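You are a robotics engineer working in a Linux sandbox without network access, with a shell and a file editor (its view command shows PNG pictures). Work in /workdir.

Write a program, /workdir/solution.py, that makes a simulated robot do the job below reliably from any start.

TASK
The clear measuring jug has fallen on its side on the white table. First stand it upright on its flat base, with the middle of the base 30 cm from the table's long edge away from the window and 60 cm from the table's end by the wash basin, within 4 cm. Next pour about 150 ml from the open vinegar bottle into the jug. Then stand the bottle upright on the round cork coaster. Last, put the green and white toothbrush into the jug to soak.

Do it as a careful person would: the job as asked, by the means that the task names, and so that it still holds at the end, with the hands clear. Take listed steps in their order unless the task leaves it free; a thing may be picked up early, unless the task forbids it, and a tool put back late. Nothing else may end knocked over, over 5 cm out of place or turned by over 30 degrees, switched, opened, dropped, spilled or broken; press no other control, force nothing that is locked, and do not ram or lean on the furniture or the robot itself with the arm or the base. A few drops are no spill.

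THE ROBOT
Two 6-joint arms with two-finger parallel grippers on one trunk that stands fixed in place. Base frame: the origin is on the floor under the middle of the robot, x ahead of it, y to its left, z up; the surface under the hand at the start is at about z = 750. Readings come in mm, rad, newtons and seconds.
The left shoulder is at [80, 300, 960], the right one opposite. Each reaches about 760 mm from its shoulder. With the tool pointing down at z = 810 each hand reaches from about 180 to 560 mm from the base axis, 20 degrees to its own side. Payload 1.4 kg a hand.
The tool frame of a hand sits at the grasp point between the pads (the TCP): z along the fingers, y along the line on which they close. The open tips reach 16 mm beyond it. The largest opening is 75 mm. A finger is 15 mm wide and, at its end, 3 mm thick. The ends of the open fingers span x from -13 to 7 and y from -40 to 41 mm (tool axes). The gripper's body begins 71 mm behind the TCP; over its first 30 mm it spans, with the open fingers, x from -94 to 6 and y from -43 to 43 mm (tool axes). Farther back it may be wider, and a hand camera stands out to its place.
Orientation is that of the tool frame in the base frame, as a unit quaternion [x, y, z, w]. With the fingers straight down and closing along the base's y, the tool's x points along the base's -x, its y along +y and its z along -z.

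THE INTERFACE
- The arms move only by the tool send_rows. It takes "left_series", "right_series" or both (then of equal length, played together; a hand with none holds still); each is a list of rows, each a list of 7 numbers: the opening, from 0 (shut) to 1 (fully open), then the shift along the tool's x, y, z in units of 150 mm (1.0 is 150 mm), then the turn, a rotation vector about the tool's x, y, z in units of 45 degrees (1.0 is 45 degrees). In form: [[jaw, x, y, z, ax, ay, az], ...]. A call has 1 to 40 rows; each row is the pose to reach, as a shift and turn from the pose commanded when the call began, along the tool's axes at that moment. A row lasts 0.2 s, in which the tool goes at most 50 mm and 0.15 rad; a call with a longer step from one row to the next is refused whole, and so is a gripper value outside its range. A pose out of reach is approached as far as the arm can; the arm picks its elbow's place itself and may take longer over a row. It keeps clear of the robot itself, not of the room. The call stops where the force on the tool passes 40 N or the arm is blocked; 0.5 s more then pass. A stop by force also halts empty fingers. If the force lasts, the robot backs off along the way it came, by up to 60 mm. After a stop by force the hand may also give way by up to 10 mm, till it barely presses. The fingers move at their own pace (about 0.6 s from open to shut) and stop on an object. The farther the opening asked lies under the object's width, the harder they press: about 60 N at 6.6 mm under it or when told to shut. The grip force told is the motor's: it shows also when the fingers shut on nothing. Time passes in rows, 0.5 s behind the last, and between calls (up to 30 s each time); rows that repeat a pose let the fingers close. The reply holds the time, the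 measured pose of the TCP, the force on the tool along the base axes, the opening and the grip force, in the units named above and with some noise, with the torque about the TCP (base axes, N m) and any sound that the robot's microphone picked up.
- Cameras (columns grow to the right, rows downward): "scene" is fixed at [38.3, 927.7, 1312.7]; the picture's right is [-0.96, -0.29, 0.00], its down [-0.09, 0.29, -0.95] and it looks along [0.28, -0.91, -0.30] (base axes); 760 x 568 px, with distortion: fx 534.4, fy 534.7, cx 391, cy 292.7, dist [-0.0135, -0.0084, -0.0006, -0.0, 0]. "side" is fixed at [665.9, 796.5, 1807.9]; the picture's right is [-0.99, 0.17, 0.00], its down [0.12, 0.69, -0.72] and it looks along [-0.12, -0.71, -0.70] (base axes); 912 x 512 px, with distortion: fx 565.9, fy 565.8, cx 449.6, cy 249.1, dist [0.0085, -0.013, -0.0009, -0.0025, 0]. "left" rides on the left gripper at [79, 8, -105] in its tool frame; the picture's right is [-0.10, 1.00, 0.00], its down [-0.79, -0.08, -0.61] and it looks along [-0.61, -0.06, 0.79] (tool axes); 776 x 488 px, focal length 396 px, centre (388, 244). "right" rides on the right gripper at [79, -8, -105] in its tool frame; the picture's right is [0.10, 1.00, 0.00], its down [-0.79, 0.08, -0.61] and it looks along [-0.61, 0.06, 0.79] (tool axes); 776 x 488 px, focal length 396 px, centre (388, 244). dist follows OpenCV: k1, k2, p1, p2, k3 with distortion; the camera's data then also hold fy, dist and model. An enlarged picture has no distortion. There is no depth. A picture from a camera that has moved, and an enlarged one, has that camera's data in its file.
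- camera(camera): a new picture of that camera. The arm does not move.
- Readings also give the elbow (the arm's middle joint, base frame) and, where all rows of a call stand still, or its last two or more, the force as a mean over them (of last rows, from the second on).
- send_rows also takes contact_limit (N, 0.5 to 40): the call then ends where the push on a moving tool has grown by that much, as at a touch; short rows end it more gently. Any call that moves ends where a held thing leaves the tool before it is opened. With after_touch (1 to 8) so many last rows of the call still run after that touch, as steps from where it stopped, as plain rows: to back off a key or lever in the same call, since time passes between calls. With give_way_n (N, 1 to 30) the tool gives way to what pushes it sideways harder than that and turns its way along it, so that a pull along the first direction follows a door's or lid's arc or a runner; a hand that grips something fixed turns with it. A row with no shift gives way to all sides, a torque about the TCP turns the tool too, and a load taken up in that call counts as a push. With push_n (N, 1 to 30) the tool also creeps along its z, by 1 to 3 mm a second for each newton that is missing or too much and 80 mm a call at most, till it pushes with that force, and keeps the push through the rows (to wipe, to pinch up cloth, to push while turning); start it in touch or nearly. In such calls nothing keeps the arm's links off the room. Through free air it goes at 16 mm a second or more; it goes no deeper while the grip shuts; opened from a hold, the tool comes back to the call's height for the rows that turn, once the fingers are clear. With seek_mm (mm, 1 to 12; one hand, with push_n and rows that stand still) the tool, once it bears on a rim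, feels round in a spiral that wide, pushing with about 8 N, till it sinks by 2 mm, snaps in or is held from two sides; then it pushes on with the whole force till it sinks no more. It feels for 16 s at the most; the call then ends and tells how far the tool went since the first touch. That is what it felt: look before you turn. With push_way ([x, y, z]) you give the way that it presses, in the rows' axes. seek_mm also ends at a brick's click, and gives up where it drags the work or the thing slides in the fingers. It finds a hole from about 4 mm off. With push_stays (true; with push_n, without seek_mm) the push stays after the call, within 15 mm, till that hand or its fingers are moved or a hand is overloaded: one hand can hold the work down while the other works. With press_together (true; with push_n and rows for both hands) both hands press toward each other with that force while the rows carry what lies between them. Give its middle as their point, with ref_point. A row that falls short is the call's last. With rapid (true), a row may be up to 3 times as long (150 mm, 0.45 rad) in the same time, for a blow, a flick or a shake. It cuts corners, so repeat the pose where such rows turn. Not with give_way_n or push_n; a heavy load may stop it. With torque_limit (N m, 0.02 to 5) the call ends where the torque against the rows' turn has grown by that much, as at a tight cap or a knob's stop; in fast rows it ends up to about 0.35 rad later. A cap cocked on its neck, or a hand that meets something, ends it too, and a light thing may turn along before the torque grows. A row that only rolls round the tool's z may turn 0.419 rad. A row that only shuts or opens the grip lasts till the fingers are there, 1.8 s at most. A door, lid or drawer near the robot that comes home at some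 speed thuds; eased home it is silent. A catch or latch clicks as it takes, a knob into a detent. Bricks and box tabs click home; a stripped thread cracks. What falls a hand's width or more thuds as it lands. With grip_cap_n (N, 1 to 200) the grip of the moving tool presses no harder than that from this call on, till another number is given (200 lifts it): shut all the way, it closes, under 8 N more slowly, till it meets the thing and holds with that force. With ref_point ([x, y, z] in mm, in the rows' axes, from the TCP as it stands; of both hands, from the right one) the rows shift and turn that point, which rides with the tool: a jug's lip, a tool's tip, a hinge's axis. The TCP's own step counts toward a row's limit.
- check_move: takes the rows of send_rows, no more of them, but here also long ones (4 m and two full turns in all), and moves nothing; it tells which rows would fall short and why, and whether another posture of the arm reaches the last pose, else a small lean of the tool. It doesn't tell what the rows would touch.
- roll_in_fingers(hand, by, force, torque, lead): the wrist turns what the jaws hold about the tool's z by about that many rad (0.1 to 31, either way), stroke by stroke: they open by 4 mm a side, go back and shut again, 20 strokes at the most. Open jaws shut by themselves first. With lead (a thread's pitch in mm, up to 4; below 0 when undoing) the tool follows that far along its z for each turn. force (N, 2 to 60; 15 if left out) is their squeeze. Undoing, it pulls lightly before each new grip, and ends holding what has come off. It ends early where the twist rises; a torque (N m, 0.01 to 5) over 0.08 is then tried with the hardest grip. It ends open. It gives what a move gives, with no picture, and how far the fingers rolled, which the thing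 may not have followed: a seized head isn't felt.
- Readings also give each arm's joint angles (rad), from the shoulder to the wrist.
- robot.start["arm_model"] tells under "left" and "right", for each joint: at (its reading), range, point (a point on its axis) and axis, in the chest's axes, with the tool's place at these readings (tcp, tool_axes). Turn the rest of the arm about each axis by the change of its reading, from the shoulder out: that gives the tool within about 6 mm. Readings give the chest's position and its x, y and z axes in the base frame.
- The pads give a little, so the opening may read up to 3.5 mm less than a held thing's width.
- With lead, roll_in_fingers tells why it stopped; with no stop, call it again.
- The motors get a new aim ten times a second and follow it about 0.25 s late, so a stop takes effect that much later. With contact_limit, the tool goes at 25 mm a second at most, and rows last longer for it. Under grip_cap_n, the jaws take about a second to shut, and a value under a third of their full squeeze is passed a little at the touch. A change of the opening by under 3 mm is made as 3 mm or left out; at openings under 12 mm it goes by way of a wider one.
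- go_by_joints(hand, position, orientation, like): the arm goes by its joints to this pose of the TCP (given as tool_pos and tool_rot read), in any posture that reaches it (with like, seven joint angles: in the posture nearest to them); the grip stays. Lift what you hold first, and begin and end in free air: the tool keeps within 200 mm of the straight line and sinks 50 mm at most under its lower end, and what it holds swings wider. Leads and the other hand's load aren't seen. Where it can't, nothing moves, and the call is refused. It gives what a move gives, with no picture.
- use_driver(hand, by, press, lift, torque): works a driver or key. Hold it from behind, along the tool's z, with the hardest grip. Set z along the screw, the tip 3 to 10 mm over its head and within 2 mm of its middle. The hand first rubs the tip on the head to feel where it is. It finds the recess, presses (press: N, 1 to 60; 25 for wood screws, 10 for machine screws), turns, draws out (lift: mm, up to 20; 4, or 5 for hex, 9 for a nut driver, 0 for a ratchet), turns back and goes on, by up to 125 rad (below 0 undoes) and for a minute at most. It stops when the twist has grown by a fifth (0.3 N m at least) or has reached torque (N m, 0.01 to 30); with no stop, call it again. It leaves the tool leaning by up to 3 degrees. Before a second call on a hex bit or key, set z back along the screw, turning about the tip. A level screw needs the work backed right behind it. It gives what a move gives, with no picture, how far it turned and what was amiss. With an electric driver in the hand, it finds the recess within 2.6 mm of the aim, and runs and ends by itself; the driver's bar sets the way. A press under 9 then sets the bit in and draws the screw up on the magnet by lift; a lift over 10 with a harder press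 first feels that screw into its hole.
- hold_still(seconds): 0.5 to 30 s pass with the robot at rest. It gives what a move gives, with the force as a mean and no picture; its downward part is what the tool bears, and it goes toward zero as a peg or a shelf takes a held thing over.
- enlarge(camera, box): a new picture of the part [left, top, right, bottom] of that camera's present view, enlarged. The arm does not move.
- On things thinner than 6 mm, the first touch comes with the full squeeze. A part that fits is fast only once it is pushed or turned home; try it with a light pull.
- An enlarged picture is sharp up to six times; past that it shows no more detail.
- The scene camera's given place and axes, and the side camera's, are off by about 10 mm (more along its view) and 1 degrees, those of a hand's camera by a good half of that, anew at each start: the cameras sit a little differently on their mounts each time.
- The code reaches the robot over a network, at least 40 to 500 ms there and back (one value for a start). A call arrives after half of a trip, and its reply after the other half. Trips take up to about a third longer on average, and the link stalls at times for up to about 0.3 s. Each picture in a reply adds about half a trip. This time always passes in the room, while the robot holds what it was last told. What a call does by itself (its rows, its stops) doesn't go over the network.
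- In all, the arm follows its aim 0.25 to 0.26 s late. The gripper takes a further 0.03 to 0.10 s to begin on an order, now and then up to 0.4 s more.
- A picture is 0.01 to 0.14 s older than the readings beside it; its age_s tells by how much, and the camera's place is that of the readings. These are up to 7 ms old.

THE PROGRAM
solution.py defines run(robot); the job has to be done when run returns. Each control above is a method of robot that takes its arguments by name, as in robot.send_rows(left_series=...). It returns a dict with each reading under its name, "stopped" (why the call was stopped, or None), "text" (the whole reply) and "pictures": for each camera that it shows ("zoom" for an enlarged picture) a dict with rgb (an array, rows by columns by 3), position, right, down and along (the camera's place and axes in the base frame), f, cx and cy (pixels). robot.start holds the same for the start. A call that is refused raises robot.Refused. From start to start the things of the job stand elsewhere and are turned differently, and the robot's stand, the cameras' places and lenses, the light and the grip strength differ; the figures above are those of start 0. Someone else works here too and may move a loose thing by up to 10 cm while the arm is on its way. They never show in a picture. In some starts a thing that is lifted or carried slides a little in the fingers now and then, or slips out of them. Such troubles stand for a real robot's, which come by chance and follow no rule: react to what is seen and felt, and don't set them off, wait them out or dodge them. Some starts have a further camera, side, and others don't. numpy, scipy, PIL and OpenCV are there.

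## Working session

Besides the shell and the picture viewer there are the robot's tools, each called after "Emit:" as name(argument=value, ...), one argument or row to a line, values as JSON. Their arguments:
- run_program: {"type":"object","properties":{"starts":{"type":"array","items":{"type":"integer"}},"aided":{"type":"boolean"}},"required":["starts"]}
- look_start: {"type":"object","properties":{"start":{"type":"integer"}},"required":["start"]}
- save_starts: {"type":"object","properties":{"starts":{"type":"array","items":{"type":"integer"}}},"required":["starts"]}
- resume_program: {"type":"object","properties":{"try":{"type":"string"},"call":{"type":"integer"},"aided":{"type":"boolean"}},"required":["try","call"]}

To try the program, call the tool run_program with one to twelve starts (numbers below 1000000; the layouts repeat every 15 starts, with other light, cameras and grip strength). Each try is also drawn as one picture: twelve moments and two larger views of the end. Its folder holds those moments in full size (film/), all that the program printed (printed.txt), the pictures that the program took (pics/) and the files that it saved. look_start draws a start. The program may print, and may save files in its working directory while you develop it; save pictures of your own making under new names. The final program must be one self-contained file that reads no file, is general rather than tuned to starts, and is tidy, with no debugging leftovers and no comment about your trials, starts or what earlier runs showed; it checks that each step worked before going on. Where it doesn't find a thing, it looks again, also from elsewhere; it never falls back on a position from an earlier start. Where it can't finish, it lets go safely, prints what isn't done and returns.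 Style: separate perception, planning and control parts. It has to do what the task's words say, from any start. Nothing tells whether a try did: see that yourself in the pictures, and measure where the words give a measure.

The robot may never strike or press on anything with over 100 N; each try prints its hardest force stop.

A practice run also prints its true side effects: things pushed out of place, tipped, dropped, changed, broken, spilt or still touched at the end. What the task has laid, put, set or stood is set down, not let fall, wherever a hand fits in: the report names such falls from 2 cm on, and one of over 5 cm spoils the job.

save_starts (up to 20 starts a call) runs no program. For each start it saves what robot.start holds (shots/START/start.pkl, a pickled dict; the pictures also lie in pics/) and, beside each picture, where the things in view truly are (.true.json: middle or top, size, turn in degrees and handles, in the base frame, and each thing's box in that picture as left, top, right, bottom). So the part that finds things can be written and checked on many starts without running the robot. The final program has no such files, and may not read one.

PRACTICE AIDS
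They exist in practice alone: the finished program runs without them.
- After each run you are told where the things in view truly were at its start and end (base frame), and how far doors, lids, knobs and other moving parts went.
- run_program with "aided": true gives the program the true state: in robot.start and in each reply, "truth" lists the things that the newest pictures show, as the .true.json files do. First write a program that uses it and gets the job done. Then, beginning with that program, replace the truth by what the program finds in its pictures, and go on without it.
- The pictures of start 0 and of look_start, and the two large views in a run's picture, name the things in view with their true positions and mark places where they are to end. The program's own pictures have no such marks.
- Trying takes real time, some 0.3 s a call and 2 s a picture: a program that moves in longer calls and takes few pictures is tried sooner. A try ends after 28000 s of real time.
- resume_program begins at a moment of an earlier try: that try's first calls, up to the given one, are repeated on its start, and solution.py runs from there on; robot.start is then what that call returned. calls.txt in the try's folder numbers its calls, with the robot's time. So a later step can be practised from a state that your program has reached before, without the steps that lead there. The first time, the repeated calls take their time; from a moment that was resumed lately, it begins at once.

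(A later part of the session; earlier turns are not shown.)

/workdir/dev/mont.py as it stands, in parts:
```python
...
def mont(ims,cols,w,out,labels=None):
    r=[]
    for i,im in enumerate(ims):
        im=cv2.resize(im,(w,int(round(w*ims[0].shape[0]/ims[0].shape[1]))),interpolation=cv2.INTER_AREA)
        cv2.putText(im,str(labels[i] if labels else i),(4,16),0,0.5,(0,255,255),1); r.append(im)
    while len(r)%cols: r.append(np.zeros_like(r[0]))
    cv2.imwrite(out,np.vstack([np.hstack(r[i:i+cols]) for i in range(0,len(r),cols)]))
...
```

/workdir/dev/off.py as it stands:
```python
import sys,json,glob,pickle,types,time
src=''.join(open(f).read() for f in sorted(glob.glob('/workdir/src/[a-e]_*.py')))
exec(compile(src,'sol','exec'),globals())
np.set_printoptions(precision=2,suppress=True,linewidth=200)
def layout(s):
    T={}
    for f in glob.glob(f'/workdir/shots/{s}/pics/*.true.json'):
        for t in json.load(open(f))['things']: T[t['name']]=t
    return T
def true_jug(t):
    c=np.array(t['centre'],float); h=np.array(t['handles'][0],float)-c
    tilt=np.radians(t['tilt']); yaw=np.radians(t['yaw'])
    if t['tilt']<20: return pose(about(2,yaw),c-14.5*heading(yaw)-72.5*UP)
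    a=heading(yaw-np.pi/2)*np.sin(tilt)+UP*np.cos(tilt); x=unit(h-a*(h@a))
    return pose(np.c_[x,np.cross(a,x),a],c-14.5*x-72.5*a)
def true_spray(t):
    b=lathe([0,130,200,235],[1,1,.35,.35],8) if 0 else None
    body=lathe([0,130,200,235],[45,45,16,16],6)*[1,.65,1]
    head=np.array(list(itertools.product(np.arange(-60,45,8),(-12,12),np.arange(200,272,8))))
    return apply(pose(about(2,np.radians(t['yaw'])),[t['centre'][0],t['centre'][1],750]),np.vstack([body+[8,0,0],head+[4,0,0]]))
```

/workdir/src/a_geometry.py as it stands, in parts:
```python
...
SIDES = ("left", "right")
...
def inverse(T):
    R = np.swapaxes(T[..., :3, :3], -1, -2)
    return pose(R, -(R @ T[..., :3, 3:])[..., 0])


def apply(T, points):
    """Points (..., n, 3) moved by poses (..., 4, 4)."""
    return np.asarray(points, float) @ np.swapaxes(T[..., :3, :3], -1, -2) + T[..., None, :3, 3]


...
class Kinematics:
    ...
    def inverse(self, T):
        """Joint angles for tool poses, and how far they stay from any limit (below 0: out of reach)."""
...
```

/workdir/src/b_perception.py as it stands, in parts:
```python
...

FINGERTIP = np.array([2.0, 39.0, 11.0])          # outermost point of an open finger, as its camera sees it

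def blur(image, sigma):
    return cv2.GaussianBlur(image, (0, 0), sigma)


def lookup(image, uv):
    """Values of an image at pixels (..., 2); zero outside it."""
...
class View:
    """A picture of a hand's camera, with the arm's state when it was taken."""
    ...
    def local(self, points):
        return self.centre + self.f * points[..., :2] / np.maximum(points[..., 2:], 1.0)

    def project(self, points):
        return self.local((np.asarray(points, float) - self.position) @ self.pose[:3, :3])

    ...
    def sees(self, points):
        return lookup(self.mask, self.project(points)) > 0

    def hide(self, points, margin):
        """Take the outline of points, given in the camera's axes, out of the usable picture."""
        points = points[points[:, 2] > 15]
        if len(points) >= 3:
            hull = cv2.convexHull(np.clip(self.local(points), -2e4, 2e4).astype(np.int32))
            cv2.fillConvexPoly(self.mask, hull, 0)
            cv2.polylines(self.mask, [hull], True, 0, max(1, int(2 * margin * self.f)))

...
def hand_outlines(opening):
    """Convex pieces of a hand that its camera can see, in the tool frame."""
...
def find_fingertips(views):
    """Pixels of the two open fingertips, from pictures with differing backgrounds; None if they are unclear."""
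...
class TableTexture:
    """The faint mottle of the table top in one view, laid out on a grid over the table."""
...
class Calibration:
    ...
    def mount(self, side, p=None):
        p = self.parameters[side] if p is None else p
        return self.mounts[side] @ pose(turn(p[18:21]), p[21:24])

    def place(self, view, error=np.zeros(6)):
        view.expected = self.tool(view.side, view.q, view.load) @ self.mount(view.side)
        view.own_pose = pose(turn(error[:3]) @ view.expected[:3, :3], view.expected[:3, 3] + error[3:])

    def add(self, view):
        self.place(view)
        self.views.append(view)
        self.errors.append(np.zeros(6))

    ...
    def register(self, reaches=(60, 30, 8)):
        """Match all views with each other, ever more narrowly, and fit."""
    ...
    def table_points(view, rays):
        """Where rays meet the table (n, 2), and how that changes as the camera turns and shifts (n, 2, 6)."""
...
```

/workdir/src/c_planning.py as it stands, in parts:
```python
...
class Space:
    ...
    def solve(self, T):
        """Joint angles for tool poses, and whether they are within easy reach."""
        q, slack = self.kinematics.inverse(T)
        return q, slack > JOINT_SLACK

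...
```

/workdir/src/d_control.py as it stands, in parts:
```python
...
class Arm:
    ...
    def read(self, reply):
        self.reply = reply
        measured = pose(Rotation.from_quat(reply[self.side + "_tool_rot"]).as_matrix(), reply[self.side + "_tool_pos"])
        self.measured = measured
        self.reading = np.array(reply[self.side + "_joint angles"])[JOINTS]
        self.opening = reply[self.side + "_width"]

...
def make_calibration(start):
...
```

```bash
cd /workdir && ls runs/006_start4 runs/006_start4/pics | head -60; cat dev/mont.py; cat shots/4/pics/*scene*.true.json | head -c 3000; python3 dev/mont.py 4 1800 runs/006_start4/pics/0*_left.png runs/006_start4/pics/0*_right.png
```

```text
runs/006_start4:
calls.txt
film
film.png
log.pkl
pics
printed.txt
solution.py

runs/006_start4/pics:
000_left.json
000_left.png
000_right.json
000_right.png
000_scene.json
000_scene.png
000_side.json
000_side.png
015_left.json
015_left.png
019_left.json
019_left.png
025_left.json
025_left.png
028_left.json
028_left.png
032_left.json
032_left.png
038_left.json
038_left.png
041_left.json
041_left.png
045_left.json
045_left.png
050_right.json
050_right.png
055_right.json
055_right.png
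059_right.json
059_right.png
064_right.json
064_right.png
068_right.json
068_right.png
073_right.json
073_right.png
077_right.json
077_right.png
import cv2,numpy as np,sys,glob
def mont(ims,cols,w,out,labels=None):
    r=[]
    for i,im in enumerate(ims):
        im=cv2.resize(im,(w,int(round(w*ims[0].shape[0]/ims[0].shape[1]))),interpolation=cv2.INTER_AREA)
        cv2.putText(im,str(labels[i] if labels else i),(4,16),0,0.5,(0,255,255),1); r.append(im)
    while len(r)%cols: r.append(np.zeros_like(r[0]))
    cv2.imwrite(out,np.vstack([np.hstack(r[i:i+cols]) for i in range(0,len(r),cols)]))
if __name__=='__main__':
    fs=sys.argv[3:]
    mont([cv2.imread(f) for f in fs],int(sys.argv[1]),int(sys.argv[2]),'/workdir/view/a.png',[f.split('/')[-1][:-4] for f in fs])
{"time_s": 0.0, "things": [{"name": "measuring jug", "centre": [423.0, -83.0, 798.0], "size": [173.0, 120.0, 145.0], "yaw": -81.0, "tilt": 86, "foot_top_z": [701.0, 896.0], "handles": [[428.0, -156.0, 763.0]], "box": [391, 288, 471, 376]}, {"name": "white table", "top": [720.0, -40.0, 750.0], "size": [600.0, 520.0], "yaw": -90.0}, {"name": "vinegar bottle", "centre": [446.0, 303.0, 866.0], "size": [66.0, 66.0, 233.0], "yaw": -60.0, "tilt": 0, "foot_top_z": [750.0, 983.0], "box": [206, 263, 266, 348]}, {"name": "coaster", "centre": [535.0, 468.0, 753.0], "size": [100.0, 100.0, 6.0], "yaw": -92.0, "tilt": 0, "foot_top_z": [750.0, 756.0]}, {"name": "old toothbrush", "centre": [269.0, -183.0, 758.0], "size": [190.0, 15.0, 17.0], "yaw": 80.0, "tilt": 0, "foot_top_z": [750.0, 767.0], "handles": [[262.0, -220.0, 754.0]], "box": [435, 399, 533, 420]}, {"name": "spray bottle", "centre": [515.0, -246.0, 885.0], "size": [111.0, 58.0, 270.0], "yaw": -20.0, "tilt": 0, "foot_top_z": [750.0, 1020.0], "box": [480, 211, 533, 322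]}, {"name": "spray bottle trigger", "centre": [480.0, -234.0, 975.0], "handles": [[474.0, -231.0, 970.0]], "moves": "turns", "axis": [-0.34, -0.94, 0.0], "pivot": [484.0, -235.0, 998.0], "now": -0.0, "shut_open": [0.0, 20.0], "box": [510, 244, 522, 263]}, {"name": "lid", "centre": [330.0, 394.0, 759.0], "size": [32.0, 32.0, 18.0], "yaw": -90.0, "tilt": 0, "foot_top_z": [750.0, 768.0], "box": [186, 376, 205, 394]}, {"name": "dispenser plug", "centre": [670.0, -575.0, 930.0], "size": [36.0, 40.0, 43.0], "yaw": 180.0, "tilt": 90, "foot_top_z": [910.0, 950.0], "box": [636, 188, 653, 197]}, {"name": "bar of soap", "centre": [649.0, -20.0, 765.0], "size": [87.0, 57.0, 30.0], "yaw": -90.0, "tilt": 11, "foot_top_z": [745.0, 785.0], "box": [378, 249, 413, 270]}]}
```

View /workdir/view/a.png

```text
read_image /workdir/view/a.png failed: ret.returncode=1, ret.stderr=b'convert: the picture is 7200x5660 pixels; each side may be at most 4096\n'
```

```bash
cd /workdir && python3 dev/mont.py 4 400 runs/006_start4/pics/0[1-9]*_left.png runs/006_start4/pics/0[1-9]*_right.png
```

```text
(no output)
```

View /workdir/view/a.png

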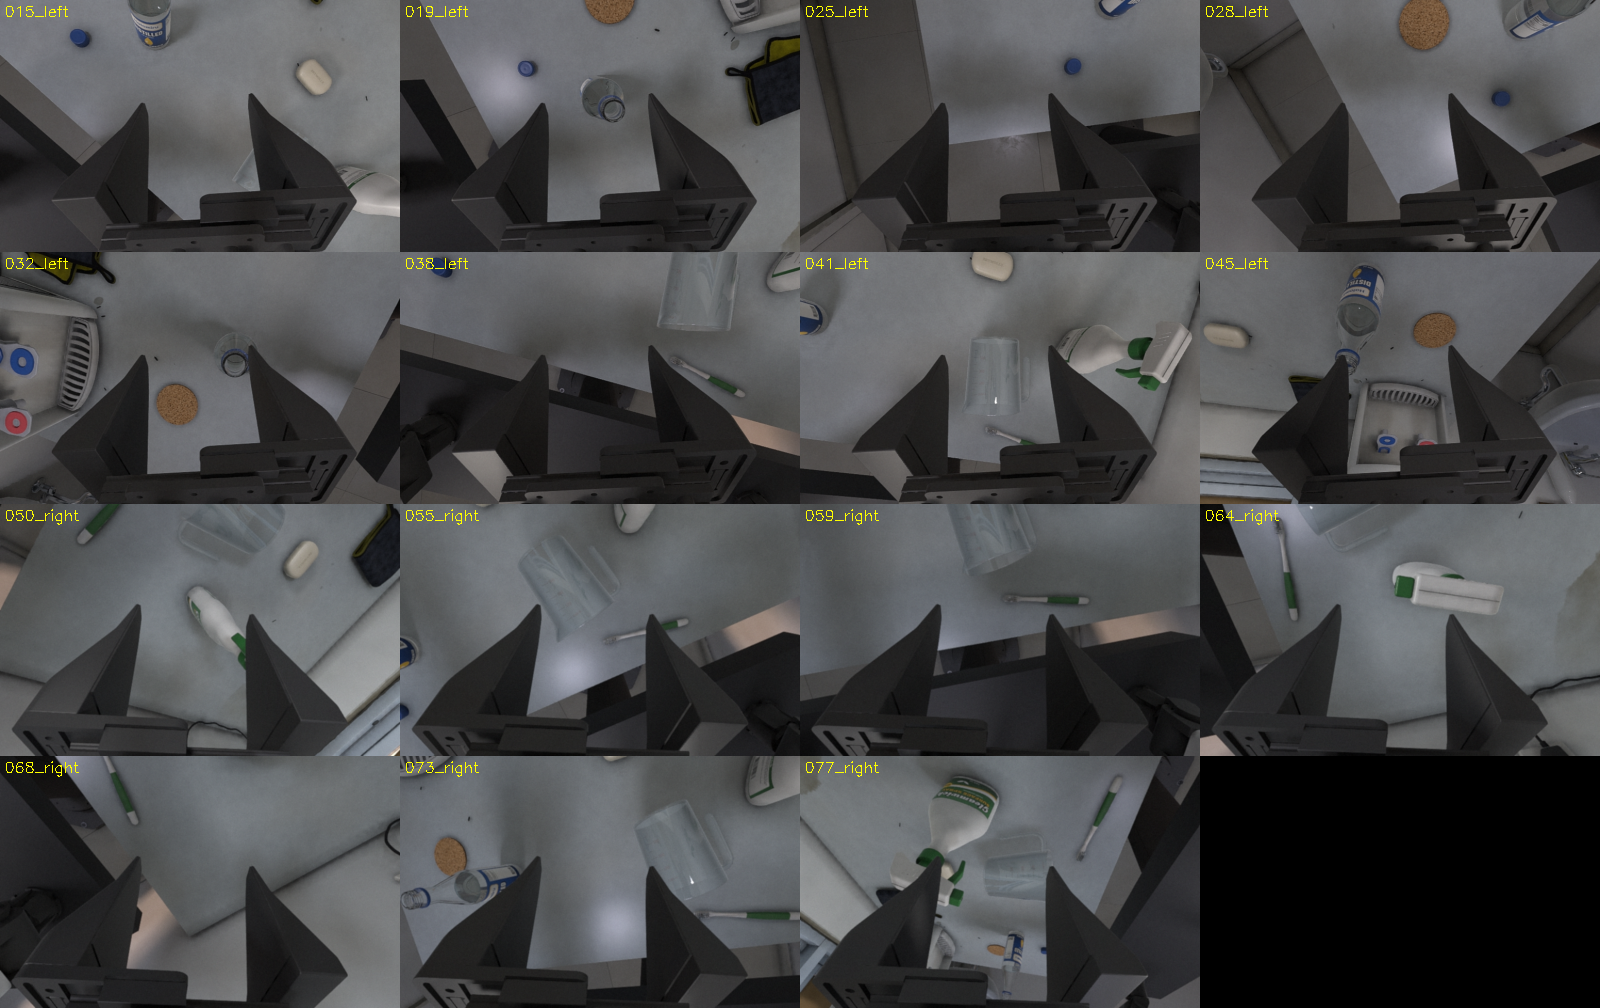

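```bash
cd /workdir && cat > dev/cal1.py <<'E'
exec(open('/workdir/dev/off.py').read())
def load(run):
    D=pickle.load(open(run+'/log.pkl','rb'))
    cal=make_calibration(D['start'])
    for e in D['log']:
        v=View(e['pic'],e['side'],e['q'],e['opening'],e['load'])
        for piece in hand_outlines(v.opening): v.hide(apply(inverse(cal.mount(v.side)),piece),0.06)
        cal.add(v)
    return D,cal
if __name__=='__main__':
    D,cal=load(sys.argv[1])
    for s in SIDES:
        vs=[v for v in cal.views if v.side==s]
        tips=find_fingertips(vs); print(s,tips, vs[0].local(apply(inverse(cal.mount(s)),FINGERTIP*[[1,-1,1],[1,1,1]])))
    t=time.time()
    for reach in (60,30,8):
        cal.register((reach,))
        res=[np.linalg.norm(cal.table_points(cal.views[i],a)[0]-cal.table_points(cal.views[j],b)[0],axis=1) for (i,j),(a,b) in cal.matches.items()]
        print(reach,len(cal.matches),np.median(np.concatenate(res)),time.time()-t)
    print(sorted(cal.matches))
    for s in SIDES:
        p=cal.parameters[s]; print(s,np.degrees(p[:6]),np.degrees(p[6:12]),np.degrees(p[12:18]),np.degrees(p[18:21]),p[21:])
    print(np.array(cal.errors)*[57,57,57,1,1,1])
    from mont import mont
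    mont([v.rgb[...,::-1]//(2-v.mask[...,None]) for v in cal.views[:2]+cal.views[-2:]],2,600,'/workdir/view/a.png')
E
python3 dev/cal1.py runs/006_start4
```

```text
left [[275.77 199.  ]
 [487.23 181.  ]] [[278.82 226.09]
 [500.79 207.89]]
right [[266.86 194.  ]
 [488.28 213.  ]] [[273.12 207.61]
 [495.79 225.9 ]]
60 40 0.6674378766279201 4.9857470989227295
30 41 0.5186358393964898 10.80635952949524
8 41 0.4787955368349994 16.00180196762085
[(0, np.int64(13)), (1, np.int64(0)), (1, np.int64(13)), (2, np.int64(1)), (2, np.int64(7)), (2, np.int64(10)), (3, np.int64(2)), (3, np.int64(4)), (3, np.int64(10)), (4, np.int64(0)), (4, np.int64(1)), (4, np.int64(7)), (5, np.int64(0)), (5, np.int64(9)), (5, np.int64(13)), (6, np.int64(0)), (7, np.int64(0)), (7, np.int64(1)), (7, np.int64(3)), (8, np.int64(0)), (8, np.int64(6)), (9, np.int64(6)), (9, np.int64(8)), (10, np.int64(5)), (10, np.int64(6)), (10, np.int64(9)), (11, np.int64(6)), (11, np.int64(8)), (11, np.int64(12)), (12, np.int64(6)), (12, np.int64(8)), (12, np.int64(9)), (12, np.int64(10)), (13, np.int64(4)), (13, np.int64(6)), (13, np.int64(7)), (13, np.int64(9)), (14, np.int64(0)), (14, np.int64(6)), (14, np.int64(8)), (14, np.int64(11))]
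left [ 0.87 -0.08 -0.32  0.05 -1.   -0.98] [ 0.    0.02 -0.03  0.08 -0.06 -0.  ] [ 0.   -0.   -0.    0.   -0.1  -0.06] [-0.15  0.22  0.28] [ 2.5   4.29 -4.04 -0.76 -1.72  0.21]
right [-0.6   0.17  0.34  2.45  2.11 -2.66] [ 0.   -0.    0.04  0.07 -0.08 -0.  ] [ 0.    0.01  0.   -0.23 -0.52 -0.02] [ 0.08  0.66 -0.05] [ 0.5  -1.69  1.39  0.76  1.72 -0.31]
[[-0.04 -0.13  0.17 -0.74  0.28 -0.09]
 [-0.22 -0.16 -0.22  0.22 -0.6   0.86]
 [-0.23 -0.1  -0.1   0.13 -0.4  -0.29]
 [-0.08 -0.09  0.04 -0.33  0.61  0.6 ]
 [ 0.22 -0.05  0.15  0.09  0.91  0.06]
 [ 0.16 -0.08  0.25  1.53 -0.4  -0.42]
 [ 0.13  0.03 -0.2  -0.36 -0.9  -0.71]
 [ 0.13 -0.08 -0.2  -1.03 -0.6   0.13]
 [-0.29 -0.02  0.04  0.64 -0.14  0.32]
 [ 0.03  0.01 -0.12 -0.61 -0.26 -0.37]
 [-0.37 -0.21 -0.14  0.03  0.94 -1.39]
 [-0.12 -0.1   0.01  0.07  0.35  1.38]
 [ 0.18 -0.13 -0.   -0.19  0.62 -0.53]
 [-0.23  0.08  0.05  0.85 -0.63  0.05]
 [ 0.03 -0.29  0.05 -0.3   0.23  0.32]]
```

```bash
cd /workdir && sed -i "/print(s,eye,np.round/d" dev/ex4.py && cat src/[a-d]_*.py dev/ex4.py > solution.py
```

```text
(no output)
```

Emit:
run_program(
  starts=[0,1,3,6,10,14],
  aided=true,
)

```text
start 0: the program ran to its end; ended at 147 s after 60 calls; force stops 0; side effects: none; picture: runs/007_start0/film.png
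truly, at the start (base frame, mm): measuring jug middle [423.0, -133.0, 798.0], turned -81.0 degrees; white table top [720.0, -90.0, 750.0], turned -90.0 degrees; vinegar bottle middle [300.0, 162.0, 866.0], turned -118.0 degrees; coaster middle [383.0, 290.0, 753.0], turned -91.0 degrees; old toothbrush middle [299.0, -124.0, 758.0], turned 55.0 degrees; spray bottle middle [435.0, -370.0, 885.0], turned -20.0 degrees; lid middle [250.0, 270.0, 759.0], turned -90.0 degrees; dry dropping middle [611.0, 328.0, 752.0], turned -35.0 degrees; blue cold water paddle middle [750.0, 348.0, 950.0], turned to -0.0 degrees (shut 0.0, open 20.0); red hot water paddle middle [754.0, 451.0, 950.0], turned to -0.0 degrees (shut 0.0, open 20.0); drip tray grille middle [782.0, 402.0, 778.0], turned -92.0 degrees; drip tray middle [782.0, 402.0, 768.0], turned -92.0 degrees; bar of soap middle [649.0, -70.0, 765.0], turned -90.0 degrees
truly, at the end (base frame, mm): measuring jug middle [423.0, -133.0, 798.0], turned -81.0 degrees; white table top [720.0, -90.0, 750.0], turned -90.0 degrees; vinegar bottle middle [300.0, 162.0, 866.0], turned -118.0 degrees; coaster middle [383.0, 290.0, 753.0], turned -91.0 degrees; old toothbrush middle [299.0, -124.0, 758.0], turned 55.0 degrees; spray bottle trigger middle [400.0, -358.0, 975.0], turned to -0.0 degrees (shut 0.0, open 20.0); spray bottle middle [435.0, -370.0, 885.0], turned -20.0 degrees; lid middle [250.0, 270.0, 759.0], turned -90.0 degrees
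truly, parts that move: blue cold water paddle turns from 0 (shut) to 20 (open) degrees: -0 at the start, -0 to -0 on the way, -0 at the end; red hot water paddle turns from 0 (shut) to 20 (open) degrees: -0 at the start, -0 to -0 on the way, -0 at the end; spray bottle trigger turns from 0 (shut) to 20 (open) degrees: -0 at the start, -0 to -0 on the way, -0 at the end

start 1: the program ran to its end; ended at 142 s after 60 calls; force stops 0; side effects: none; picture: runs/007_start1/film.png
truly, at the start (base frame, mm): measuring jug middle [466.0, -180.0, 803.0], turned -88.0 degrees; white table top [770.0, -140.0, 750.0], turned -90.0 degrees; vinegar bottle middle [405.0, 126.0, 866.0], turned 117.0 degrees; coaster middle [455.0, 314.0, 753.0], turned -161.0 degrees; old toothbrush middle [394.0, -237.0, 758.0], turned -99.0 degrees; lid middle [414.0, 220.0, 759.0], turned -90.0 degrees; spray bottle trigger middle [565.0, -408.0, 975.0], turned to -0.0 degrees (shut 0.0, open 20.0); spray bottle middle [600.0, -420.0, 885.0], turned -20.0 degrees; dry dropping middle [661.0, 278.0, 752.0], turned -35.0 degrees; bar of soap middle [699.0, -120.0, 765.0], turned -90.0 degrees; blue cold water paddle middle [800.0, 298.0, 950.0], turned to -0.0 degrees (shut 0.0, open 20.0); red hot water paddle middle [804.0, 401.0, 950.0], turned to -0.0 degrees (shut 0.0, open 20.0)
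truly, at the end (base frame, mm): measuring jug middle [466.0, -180.0, 803.0], turned -88.0 degrees; white table top [770.0, -140.0, 750.0], turned -90.0 degrees; vinegar bottle middle [405.0, 126.0, 866.0], turned 117.0 degrees; coaster middle [455.0, 314.0, 753.0], turned -161.0 degrees; old toothbrush middle [394.0, -237.0, 758.0], turned -99.0 degrees; spray bottle trigger middle [565.0, -408.0, 975.0], turned to -0.0 degrees (shut 0.0, open 20.0)
truly, parts that move: spray bottle trigger turns from 0 (shut) to 20 (open) degrees: -0 at the start, -0 to -0 on the way, -0 at the end; blue cold water paddle turns from 0 (shut) to 20 (open) degrees: -0 at the start, -0 to -0 on the way, -0 at the end; red hot water paddle turns from 0 (shut) to 20 (open) degrees: -0 at the start, -0 to -0 on the way, -0 at the end

start 3: the program ran to its end; ended at 143 s after 60 calls; force stops 0; side effects: none; picture: runs/007_start3/film.png
truly, at the start (base frame, mm): measuring jug middle [375.0, -128.0, 798.0], turned -82.0 degrees; white table top [670.0, -90.0, 750.0], turned -90.0 degrees; vinegar bottle middle [310.0, 162.0, 866.0], turned 109.0 degrees; coaster middle [460.0, 278.0, 753.0], turned 171.0 degrees; old toothbrush middle [382.0, -175.0, 758.0], turned 6.0 degrees; spray bottle middle [465.0, -321.0, 885.0], turned -20.0 degrees; lid middle [280.0, 319.0, 759.0], turned -90.0 degrees; dry dropping middle [561.0, 328.0, 752.0], turned -35.0 degrees; bar of soap middle [599.0, -70.0, 765.0], turned -90.0 degrees; blue cold water paddle middle [700.0, 348.0, 950.0], turned to -0.0 degrees (shut 0.0, open 20.0); red hot water paddle middle [704.0, 451.0, 950.0], turned to -0.0 degrees (shut 0.0, open 20.0); drip tray grille middle [732.0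, 402.0, 778.0], turned -92.0 degrees; drip tray middle [732.0, 402.0, 768.0], turned -92.0 degrees; dry dropping middle [727.0, 470.0, 1135.0], turned -39.0 degrees
truly, at the end (base frame, mm): measuring jug middle [375.0, -128.0, 798.0], turned -82.0 degrees; white table top [670.0, -90.0, 750.0], turned -90.0 degrees; vinegar bottle middle [310.0, 162.0, 866.0], turned 109.0 degrees; coaster middle [460.0, 278.0, 753.0], turned 171.0 degrees; old toothbrush middle [382.0, -175.0, 758.0], turned 6.0 degrees; spray bottle trigger middle [430.0, -309.0, 975.0], turned to -0.0 degrees (shut 0.0, open 20.0); spray bottle middle [465.0, -321.0, 885.0], turned -20.0 degrees; dry dropping middle [727.0, 470.0, 1135.0], turned -39.0 degrees; lid middle [280.0, 319.0, 759.0], turned -90.0 degrees
truly, parts that move: blue cold water paddle turns from 0 (shut) to 20 (open) degrees: -0 at the start, -0 to -0 on the way, -0 at the end; red hot water paddle turns from 0 (shut) to 20 (open) degrees: -0 at the start, -0 to -0 on the way, -0 at the end; spray bottle trigger turns from 0 (shut) to 20 (open) degrees: -0 at the start, -0 to -0 on the way, -0 at the end

start 6: the program ran to its end; ended at 149 s after 60 calls; force stops 0; side effects: none; picture: runs/007_start6/film.png
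truly, at the start (base frame, mm): measuring jug middle [371.0, -126.0, 803.0], turned -90.0 degrees; white table top [670.0, -90.0, 750.0], turned -90.0 degrees; vinegar bottle middle [376.0, 342.0, 866.0], turned 152.0 degrees; coaster middle [494.0, 325.0, 753.0], turned 168.0 degrees; old toothbrush middle [317.0, -120.0, 758.0], turned 142.0 degrees; spray bottle trigger middle [430.0, -309.0, 975.0], turned to -0.0 degrees (shut 0.0, open 20.0); spray bottle middle [465.0, -321.0, 885.0], turned -20.0 degrees; dry dropping middle [561.0, 328.0, 752.0], turned -35.0 degrees; blue cold water paddle middle [700.0, 348.0, 950.0], turned to -0.0 degrees (shut 0.0, open 20.0); lid middle [280.0, 319.0, 759.0], turned -90.0 degrees; dry dropping middle [706.0, 273.0, 751.0], turned -155.0 degrees; red hot water paddle middle [704.0, 451.0, 950.0], turned to -0.0 degrees (shut 0.0, open 20.0); drip tray grille middle [732.0, 402.0, 778.0], turned -92.0 degrees; bar of soap middle [599.0, -70.0, 765.0], turned -90.0 degrees; drip tray middle [732.0, 402.0, 768.0], turned -92.0 degrees; dry dropping middle [600.0, -24.0, 751.0], turned -110.0 degrees
truly, at the end (base frame, mm): measuring jug middle [371.0, -126.0, 803.0], turned -90.0 degrees; white table top [670.0, -90.0, 750.0], turned -90.0 degrees; vinegar bottle middle [376.0, 342.0, 866.0], turned 152.0 degrees; coaster middle [494.0, 325.0, 753.0], turned 168.0 degrees; old toothbrush middle [317.0, -120.0, 758.0], turned 142.0 degrees; spray bottle trigger middle [430.0, -309.0, 975.0], turned to -0.0 degrees (shut 0.0, open 20.0); spray bottle middle [465.0, -321.0, 885.0], turned -20.0 degrees; lid middle [280.0, 319.0, 759.0], turned -90.0 degrees; blue cold water paddle middle [700.0, 348.0, 950.0], turned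 to -0.0 degrees (shut 0.0, open 20.0)
truly, parts that move: spray bottle trigger turns from 0 (shut) to 20 (open) degrees: -0 at the start, -0 to -0 on the way, -0 at the end; blue cold water paddle turns from 0 (shut) to 20 (open) degrees: -0 at the start, -0 to -0 on the way, -0 at the end; red hot water paddle turns from 0 (shut) to 20 (open) degrees: -0 at the start, -0 to -0 on the way, -0 at the end

start 10: the program ran to its end; ended at 145 s after 60 calls; force stops 0; side effects: none; picture: runs/007_start10/film.png
truly, at the start (base frame, mm): measuring jug middle [423.0, -83.0, 798.0], turned -81.0 degrees; white table top [720.0, -40.0, 750.0], turned -90.0 degrees; vinegar bottle middle [384.0, 249.0, 866.0], turned -108.0 degrees; coaster middle [254.0, 475.0, 753.0], turned 111.0 degrees; old toothbrush middle [266.0, -56.0, 758.0], turned 43.0 degrees; spray bottle middle [410.0, -320.0, 885.0], turned -20.0 degrees; spray bottle trigger middle [375.0, -308.0, 975.0], turned to -0.0 degrees (shut 0.0, open 20.0); blue cold water paddle middle [750.0, 398.0, 950.0], turned to -0.0 degrees (shut 0.0, open 20.0); lid middle [225.0, 320.0, 759.0], turned -90.0 degrees; red hot water paddle middle [754.0, 501.0, 950.0], turned to -0.0 degrees (shut 0.0, open 20.0); drip tray grille middle [782.0, 452.0, 778.0], turned -92.0 degrees; drip tray middle [782.0, 452.0, 768.0], turned -92.0 degrees; dry dropping middle [650.0, 26.0, 751.0], turned -110.0 degrees; bar of soap middle [649.0, -20.0, 765.0], turned -90.0 degrees; grey and yellow cloth middle [873.0, 173.0, 761.0], its own corners [[791.0, 240.0, 753.0], [742.0, 245.0, 753.0], [850.0, 278.0, 753.0], [782.0, 205.0, 758.0]], 32% lying open; water dispenser middle [890.0, 447.0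, 942.0], turned -92.0 degrees
truly, at the end (base frame, mm): measuring jug middle [423.0, -83.0, 798.0], turned -81.0 degrees; white table top [720.0, -40.0, 750.0], turned -90.0 degrees; vinegar bottle middle [384.0, 249.0, 866.0], turned -108.0 degrees; coaster middle [254.0, 475.0, 753.0], turned 111.0 degrees; old toothbrush middle [266.0, -56.0, 758.0], turned 43.0 degrees; spray bottle trigger middle [375.0, -308.0, 975.0], turned to -0.0 degrees (shut 0.0, open 20.0); spray bottle middle [410.0, -320.0, 885.0], turned -20.0 degrees
truly, parts that move: spray bottle trigger turns from 0 (shut) to 20 (open) degrees: -0 at the start, -0 to -0 on the way, -0 at the end; blue cold water paddle turns from 0 (shut) to 20 (open) degrees: -0 at the start, -0 to -0 on the way, -0 at the end; red hot water paddle turns from 0 (shut) to 20 (open) degrees: -0 at the start, -0 to -0 on the way, -0 at the end

start 14: the program ran to its end; ended at 144 s after 60 calls; force stops 0; side effects: none; picture: runs/007_start14/film.png
truly, at the start (base frame, mm): measuring jug middle [423.0, -133.0, 798.0], turned -81.0 degrees; white table top [720.0, -90.0, 750.0], turned -90.0 degrees; vinegar bottle middle [467.0, 200.0, 866.0], turned -47.0 degrees; coaster middle [432.0, 462.0, 753.0], turned 87.0 degrees; old toothbrush middle [304.0, 5.0, 758.0], turned -125.0 degrees; spray bottle middle [515.0, -235.0, 885.0], turned -20.0 degrees; spray bottle trigger middle [480.0, -223.0, 975.0], turned to -0.0 degrees (shut 0.0, open 20.0); lid middle [330.0, 404.0, 759.0], turned -90.0 degrees; dry dropping middle [611.0, 328.0, 752.0], turned -35.0 degrees; blue cold water paddle middle [750.0, 348.0, 950.0], turned to -0.0 degrees (shut 0.0, open 20.0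); bar of soap middle [649.0, -70.0, 765.0], turned -90.0 degrees; red hot water paddle middle [754.0, 451.0, 950.0], turned to -0.0 degrees (shut 0.0, open 20.0); drip tray grille middle [782.0, 402.0, 778.0], turned -92.0 degrees; drip tray middle [782.0, 402.0, 768.0], turned -92.0 degrees; dispenser plug middle [670.0, -625.0, 930.0], turned 180.0 degrees
truly, at the end (base frame, mm): measuring jug middle [423.0, -133.0, 798.0], turned -81.0 degrees; white table top [720.0, -90.0, 750.0], turned -90.0 degrees; vinegar bottle middle [467.0, 200.0, 866.0], turned -47.0 degrees; coaster middle [432.0, 462.0, 753.0], turned 87.0 degrees; old toothbrush middle [304.0, 5.0, 758.0], turned -125.0 degrees; spray bottle trigger middle [480.0, -223.0, 975.0], turned to -0.0 degrees (shut 0.0, open 20.0); spray bottle middle [515.0, -235.0, 885.0], turned -20.0 degrees; lid middle [330.0, 404.0, 759.0], turned -90.0 degrees
truly, parts that move: spray bottle trigger turns from 0 (shut) to 20 (open) degrees: -0 at the start, -0 to -0 on the way, -0 at the end; blue cold water paddle turns from 0 (shut) to 20 (open) degrees: -0 at the start, -0 to -0 on the way, -0 at the end; red hot water paddle turns from 0 (shut) to 20 (open) degrees: -0 at the start, -0 to -0 on the way, -0 at the end
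```

```bash
cd /workdir && cat > dev/cal2.py <<'E'
exec(open('/workdir/dev/cal1.py').read().split("if __name__")[0])
import os
for run in sys.argv[1:]:
    D,cal=load(run)
    cal.register((60,15))
    res=[np.linalg.norm(cal.table_points(cal.views[i],a)[0]-cal.table_points(cal.views[j],b)[0],axis=1) for (i,j),(a,b) in cal.matches.items()]
    print(run,len(cal.matches),round(np.median(np.concatenate(res)),2),'err',np.array(cal.errors).std(0)*[57,57,57,1,1,1], 'f',[round(cal.views[k].f,1) for k in (0,-1)],cal.views[0].rgb.shape)
    for s in SIDES:
        vs=[v for v in cal.views if v.side==s]
        tips=find_fingertips(vs)
        p=cal.parameters[s]; print('  ',s,np.degrees(p[:6]),np.degrees(p[18:21]),p[21:],None if tips is None else (tips-vs[0].local(apply(inverse(cal.mount(s)),FINGERTIP*[[1,-1,1],[1,1,1]]))).ravel().round())
    for v in cal.views: v.cache={}
    pickle.dump((cal.parameters,cal.errors,cal.matches),open(run+'/cal.pkl','wb'))
E
python3 dev/cal2.py runs/006_start4 runs/007_*
```

```text
runs/006_start4 41 0.49 err [0.18 0.08 0.14 0.54 0.65 0.65] f [396.4, 396.4] (488, 776, 3)
   left [ 0.94 -0.11 -0.33  0.06 -0.98 -0.95] [-0.16  0.22  0.28] [ 2.43  4.22 -4.04 -0.83 -1.73  0.26] [  2. -15.  -2. -14.]
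   right [-0.66  0.15  0.34  2.49  2.1  -2.66] [ 0.07  0.66 -0.05] [ 0.48 -1.64  1.13  0.83  1.73 -0.34] [  1. -18.  -2. -18.]
runs/007_start0 38 0.38 err [0.16 0.1  0.19 0.42 0.68 0.71] f [396.4, 396.4] (488, 776, 3)
   left [ 0.69 -0.13  0.4   0.49  0.75  0.86] [ 0.03 -0.13 -0.4 ] [ 3.6   3.02  4.09 -0.66 -0.41 -0.43] [ -4. -11.  -1. -13.]
   right [-0.58  0.31  0.38  2.51  1.05  1.01] [0.08 0.1  0.35] [-1.96  0.55  4.38  0.66  0.41 -0.22] [ -3. -14.   2. -14.]
runs/007_start1 42 0.34 err [0.22 0.1  0.16 0.47 0.71 0.62] f [396.4, 396.4] (488, 776, 3)
   left [ 0.67  0.41 -0.12  0.6   2.41  0.02] [0.1  0.24 0.13] [ 1.5   4.65 -2.79  0.13 -2.44  0.78] [  2. -14.   1. -12.]
   right [ 0.92  0.13  0.13 -0.65  2.03 -1.36] [0.04 0.62 0.21] [-0.22 -0.96  5.78 -0.13  2.44 -0.6 ] [ -2. -14.   2. -15.]
runs/007_start10 39 0.47 err [0.17 0.13 0.17 0.38 0.63 0.52] f [396.4, 396.4] (488, 776, 3)
   left [-0.11 -0.24  0.17 -0.18 -2.52 -1.4 ] [-0.12 -0.46 -0.01] [-1.82  1.21  0.36 -0.26 -0.05 -0.4 ] [  1. -15.   1. -14.]
   right [-0.62 -0.08  0.33  1.33  1.07  3.41] [ 0.21 -0.53  0.34] [-1.87  1.29  3.85  0.26  0.05 -0.46] [  8. -16.   3. -13.]
runs/007_start14 39 0.43 err [0.21 0.13 0.15 0.51 0.67 0.72] f [396.4, 396.4] (488, 776, 3)
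   left [-0.68 -0.01  0.83  0.58  0.19  1.12] [-0.    0.07 -0.09] [-2.27 -1.97  6.93  0.72 -0.48 -0.9 ] [ -4.  -8.   2. -11.]
   right [ 0.72 -0.3   0.1  -0.38  1.07  0.68] [-0.03  0.08  0.1 ] [ 2.75  2.84  2.35 -0.72  0.48 -0.55] [ -0. -17.   1. -15.]
runs/007_start3 42 0.27 err [0.2  0.12 0.16 0.37 0.69 0.72] f [396.4, 396.4] (488, 776, 3)
   left [-0.38 -0.25  0.44  0.01 -2.49  0.78] [0.16 0.04 0.03] [-4.63 -4.05  1.83  0.02  0.96 -0.83] [ -2. -10.  -2. -13.]
   right [-0.33 -0.09  0.41  0.58  0.32  0.41] [-0.09 -0.22 -0.31] [ 5.88  3.8   5.67 -0.02 -0.96 -0.59] [  0. -16.   2. -15.]
runs/007_start6 41 0.51 err [0.18 0.1  0.14 0.73 0.58 0.56] f [396.4, 396.4] (488, 776, 3)
   left [-1.51 -0.33  0.08  4.34 -1.16  1.68] [-0.54  0.18 -0.31] [ 2.94  0.96 -8.87  1.1   0.28  0.17] [  2. -18.  -7. -17.]
   right [ 0.61 -0.26  0.63 -0.11 -1.92 -1.72] [-0.49  0.46 -0.02] [ 0.6   3.85  4.05 -1.1  -0.28 -1.36] [  2. -15.   1. -14.]
```

```bash
cd /workdir && cat dev/fitjug.py; sed -i 's/FINGERTIP = np.array(\[2.0, 39.0, 11.0\])/FINGERTIP = np.array([5.0, 39.5, 16.0])/' src/b_perception.py; ls runs/004_start11/pics runs/005_start2/pics
```

```text
import sys; sys.path.insert(0,'/workdir/dev')
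from kin import *
import pickle
from scipy.optimize import minimize
from scipy.ndimage import map_coordinates
from mont import mont
np.set_printoptions(precision=2,suppress=True,linewidth=200)
D=pickle.load(open('runs/004_start11/log.pkl','rb')); s=D['start']
def C0(p): 
    R=Rot.from_matrix(np.array([p['right'],p['down'],p['along']]).T).as_matrix(); return pose(R,p['position'])
def ex(v): return pose(Rot.from_rotvec(v[:3]).as_matrix(),v[3:])
def proj(C,p,P):
    d=(P-C[:3,3])@C[:3,:3]; return np.stack([p['cx']+p['f']*d[...,0]/d[...,2],p['cy']+p['f']*d[...,1]/d[...,2]],-1)
def field(rgb):
    g=cv2.GaussianBlur(np.log(rgb.astype(np.float32).mean(2)+4),(0,0),0.8)
    gx,gy=cv2.Sobel(g,cv2.CV_32F,1,0),cv2.Sobel(g,cv2.CV_32F,0,1)
    b=lambda a:cv2.GaussianBlur(a,(0,0),1.0); a,c,d=b(gx*gx),b(gy*gy),b(gx*gy); k=6*np.median(a+c)
    return np.stack([a-c,2*d])/(a+c+k)
def curves(sh,cam):
    rb,rt,sp,sw,hx,hz0,hz1,hw,zb=sh; H=145; out=[]
    t=np.linspace(0,2*np.pi,120)
    r=rt+sp*np.exp(-((t-np.pi)/sw)**2); out.append(np.c_[r*np.cos(t),r*np.sin(t),H+0*t])
    out.append(np.c_[rb*np.cos(t),rb*np.sin(t),zb+0*t])
    az=np.arctan2(cam[1],cam[0]); k=(rt-rb)/H; d=np.arccos((rb+k*cam[2])/np.hypot(*cam[:2])); z=np.linspace(6,118,50)
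    for a in(az+d,az-d): out.append(np.c_[(rb+k*z)*np.cos(a),(rb+k*z)*np.sin(a),z])
    z=np.linspace(hz0,110,25); c=np.c_[hx+(z-110)*hz1,0*z,z]; n=unit(np.cross(c-cam,[0,0,1.]))
    e=np.array([hw,10.5,1]); off=n*e*e/np.linalg.norm(n*e,axis=1)[:,None]
    out+= [c+off,c-off]
    return out
idx=[0,1,2,7]; F=[field(D['log'][i]['zoom']['rgb']) for i in idx]
ax=unit([-np.cos(np.radians(9)),-np.sin(np.radians(9)),0.07]); hd=np.array([5,-73,-35.]); hd=unit(hd-ax*(hd@ax))
J=pose(np.c_[hd,np.cross(ax,hd),ax],np.array([473,-83,798.])-14*hd-72.5*ax)
def cam(i,v):
    p=D['log'][idx[i]]['zoom']; C=np.linalg.inv(J)@C0(p)
    M=pose(np.eye(3),[0,0,72.]); return M@ex(v*[.01,.01,.01,1,1,1])@np.linalg.inv(M)@C,p
def score(sh,i,v,Fi):
    C,p=cam(i,v); s=0
    for c in curves(sh,C[:3,3]):
        u=proj(C,p,c); m=(u[1:]+u[:-1])/2; t=np.diff(u,axis=0); th=2*np.arctan2(t[:,1],t[:,0])
        s+=-(map_coordinates(Fi[0],m.T[::-1],order=1)*np.cos(th)+map_coordinates(Fi[1],m.T[::-1],order=1)*np.sin(th)).sum()
    return s
sh=np.array([50,60,12,0.3,93,30,0.1,6,2.]); V=np.zeros((4,6)); rng=np.random.default_rng(0)
for b in(8,4,2,1,0.5,0.5):
    Fb=[np.array([cv2.GaussianBlur(a,(0,0),b) for a in f]) for f in F]
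    for i in range(4):
        st=[V[i]]+([np.r_[rng.normal(0,3,3),rng.normal(0,12,3)] for _ in range(10)] if b==8 else [])
        V[i]=min((minimize(lambda v:-score(sh,i,v,Fb[i])+0.02*(v**2).sum()*(b>3),x,method='Powell',options=dict(xtol=.05,ftol=1e-3)) if 0 else minimize(lambda v:-score(sh,i,v,Fb[i])+0.01*(v**2).sum()*(b>3),x,method='BFGS',options=dict(eps=0.05,maxiter=30)) for x in st),key=lambda r:r.fun).x
    if b<=2:
        sc=np.array([1,1,1,.03,1,0,.02,1,1])
        r=minimize(lambda x:-sum(score(sh+x[:9]*sc,i,V[i]+x[9+6*i:15+6*i],Fb[i]) for i in range(4)),np.zeros(33),method='BFGS',options=dict(eps=0.03,maxiter=25))
        sh=sh+r.x[:9]*sc; V=V+r.x[9:].reshape(4,6); print(b,r.fun,sh)
print(V)
ims=[]
for i in range(4):
    C,p=cam(i,V[i]); a=p['rgb'][:,:,::-1].astype(float); lo,hi=np.percentile(a,[8,99.7]); im=np.clip((a-lo*0.7)/(hi-lo*0.7)*255,0,255).astype(np.uint8).copy()
    for c in curves(sh,C[:3,3]):
        for u in proj(C,p,c)[::2]: cv2.circle(im,tuple(int(round(x)) for x in u),1,(0,255,255),-1)
    ims.append(im)
mont(ims,2,776,'view/a.png')
pickle.dump([cam(i,V[i]) for i in range(4)],open('dev/jugcams.pkl','wb'))
runs/004_start11/pics:
000_left.json
000_left.png
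000_right.json
000_right.png
000_scene.json
000_scene.png
000_side.json
000_side.png
010_right.json
010_right.png
011_zoom.json
011_zoom.png
016_right.json
016_right.png
017_zoom.json
017_zoom.png
022_right.json
022_right.png
023_zoom.json
023_zoom.png
029_right.json
029_right.png
030_zoom.json
030_zoom.png
035_left.json
035_left.png
036_zoom.json
036_zoom.png
041_left.json
041_left.png
042_zoom.json
042_zoom.png
047_left.json
047_left.png
048_zoom.json
048_zoom.png
053_left.json
053_left.png
054_zoom.json
054_zoom.png

runs/005_start2/pics:
000_left.json
000_left.png
000_right.json
000_right.png
000_scene.json
000_scene.png
000_side.json
000_side.png
010_zoom.json
010_zoom.png
016_zoom.json
016_zoom.png
022_zoom.json
022_zoom.png
028_zoom.json
028_zoom.png
```

```bash
cd /workdir && cat > dev/ld.py <<'E'
exec(open('/workdir/dev/cal1.py').read().split("if __name__")[0])
from mont import mont
import os
def loadcal(run):
    D,cal=load(run)
    if not os.path.exists(run+'/cal2.pkl'):
        if os.path.exists(run+'/cal.pkl'):
            cal.parameters,cal.errors,cal.matches=pickle.load(open(run+'/cal.pkl','rb'))
            for v,e in zip(cal.views,cal.errors): cal.place(v,e)
        else: cal.register((60,15))
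        for s in SIDES:
            vs=[v for v in cal.views if v.side==s]
            cal.fingertips[s]=(vs[0],find_fingertips(vs))
        cal.solve()
        pickle.dump((cal.parameters,cal.errors,cal.matches),open(run+'/cal2.pkl','wb'))
    cal.parameters,cal.errors,cal.matches=pickle.load(open(run+'/cal2.pkl','rb'))
    for v,e in zip(cal.views,cal.errors):
        cal.place(v,e); v.mask[:]=1; v.cache={}
        for piece in hand_outlines(v.opening): v.hide(apply(inverse(cal.mount(v.side)),piece),0.015)
    return D,cal,layout(int(run.rstrip('/').split('start')[1])%15)
RUNS=['/workdir/runs/006_start4']+sorted(glob.glob('/workdir/runs/007_*'))
E
cat > dev/o1.py <<'E'
exec(open('/workdir/dev/ld.py').read())
ims=[]
for run in RUNS[:6]:
    D,cal,T=loadcal(run)
    G=TableTexture.GRID[:380,50:800]
    st=np.array([np.where(v.sees(G)[...,None],lookup(v.rgb.astype(np.float32),v.project(G)),np.nan) for v in cal.views])
    m=np.nan_to_num(np.nanmedian(st,0))
    ims.append(np.clip(m[::-1,::-1,::-1]*1.3,0,255).astype(np.uint8).copy())
mont(ims,2,750,'/workdir/view/a.png',[r[-7:] for r in RUNS])
E
python3 dev/o1.py 2>&1 | grep -v -i warn | tail
```

```text
  m=np.nan_to_num(np.nanmedian(st,0))
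```

View /workdir/view/a.png

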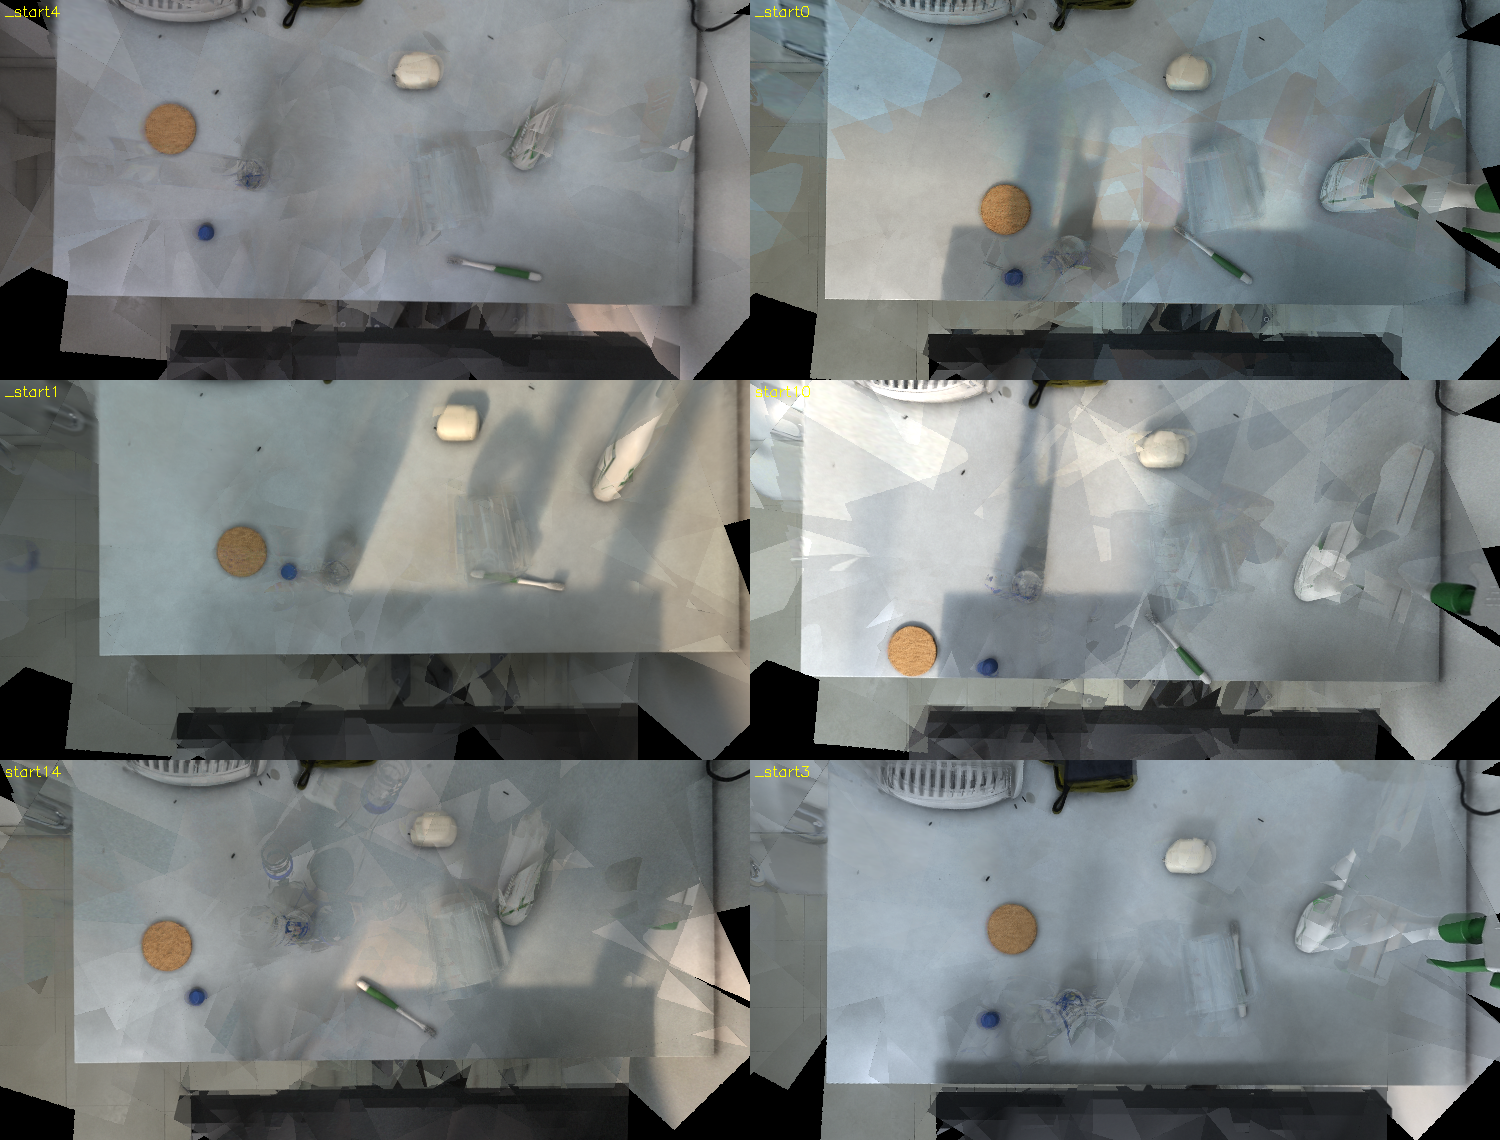

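```bash
cd /workdir && cat > dev/o2.py <<'E'
exec(open('/workdir/dev/ld.py').read())
def chroma(v):
    l=np.log(blur(v.rgb.astype(np.float32),0.8)+10)
    c=np.stack([l[...,1]-(l[...,0]+l[...,2])/2,l[...,2]-l[...,0]],-1)
    G=TableTexture.GRID[110:320:8,200:650:8].reshape(-1,3); G=G[v.sees(G)]
    return c-np.median(lookup(c,v.project(G)),0)
ims=[]
for run,ks in ((RUNS[2],(0,4,6,9)),(RUNS[3],(1,7,11,14)),(RUNS[1],(4,6,8,11))):
    D,cal,T=loadcal(run)
    for k in ks:
        v=cal.views[k]; c=chroma(v)
        im=v.rgb[...,::-1].copy()
        g=np.minimum(c[...,0]+c[...,1]/2,c[...,0]-c[...,1]/2)
        im[g>0.1]=(0,140,0); im[g>0.2]=(0,255,0); im[c[...,1]>0.3]=(255,150,0); im[c[...,1]>0.5]=(255,0,0); im[(c[...,1]<-0.4)]=(0,140,255); im[(c[...,1]<-0.55)]=(0,0,255)
        ims.append(im//(2-v.mask[...,None]))
mont(ims,4,440,'/workdir/view/a.png')
E
python3 dev/o2.py
```

```text
(no output)
```

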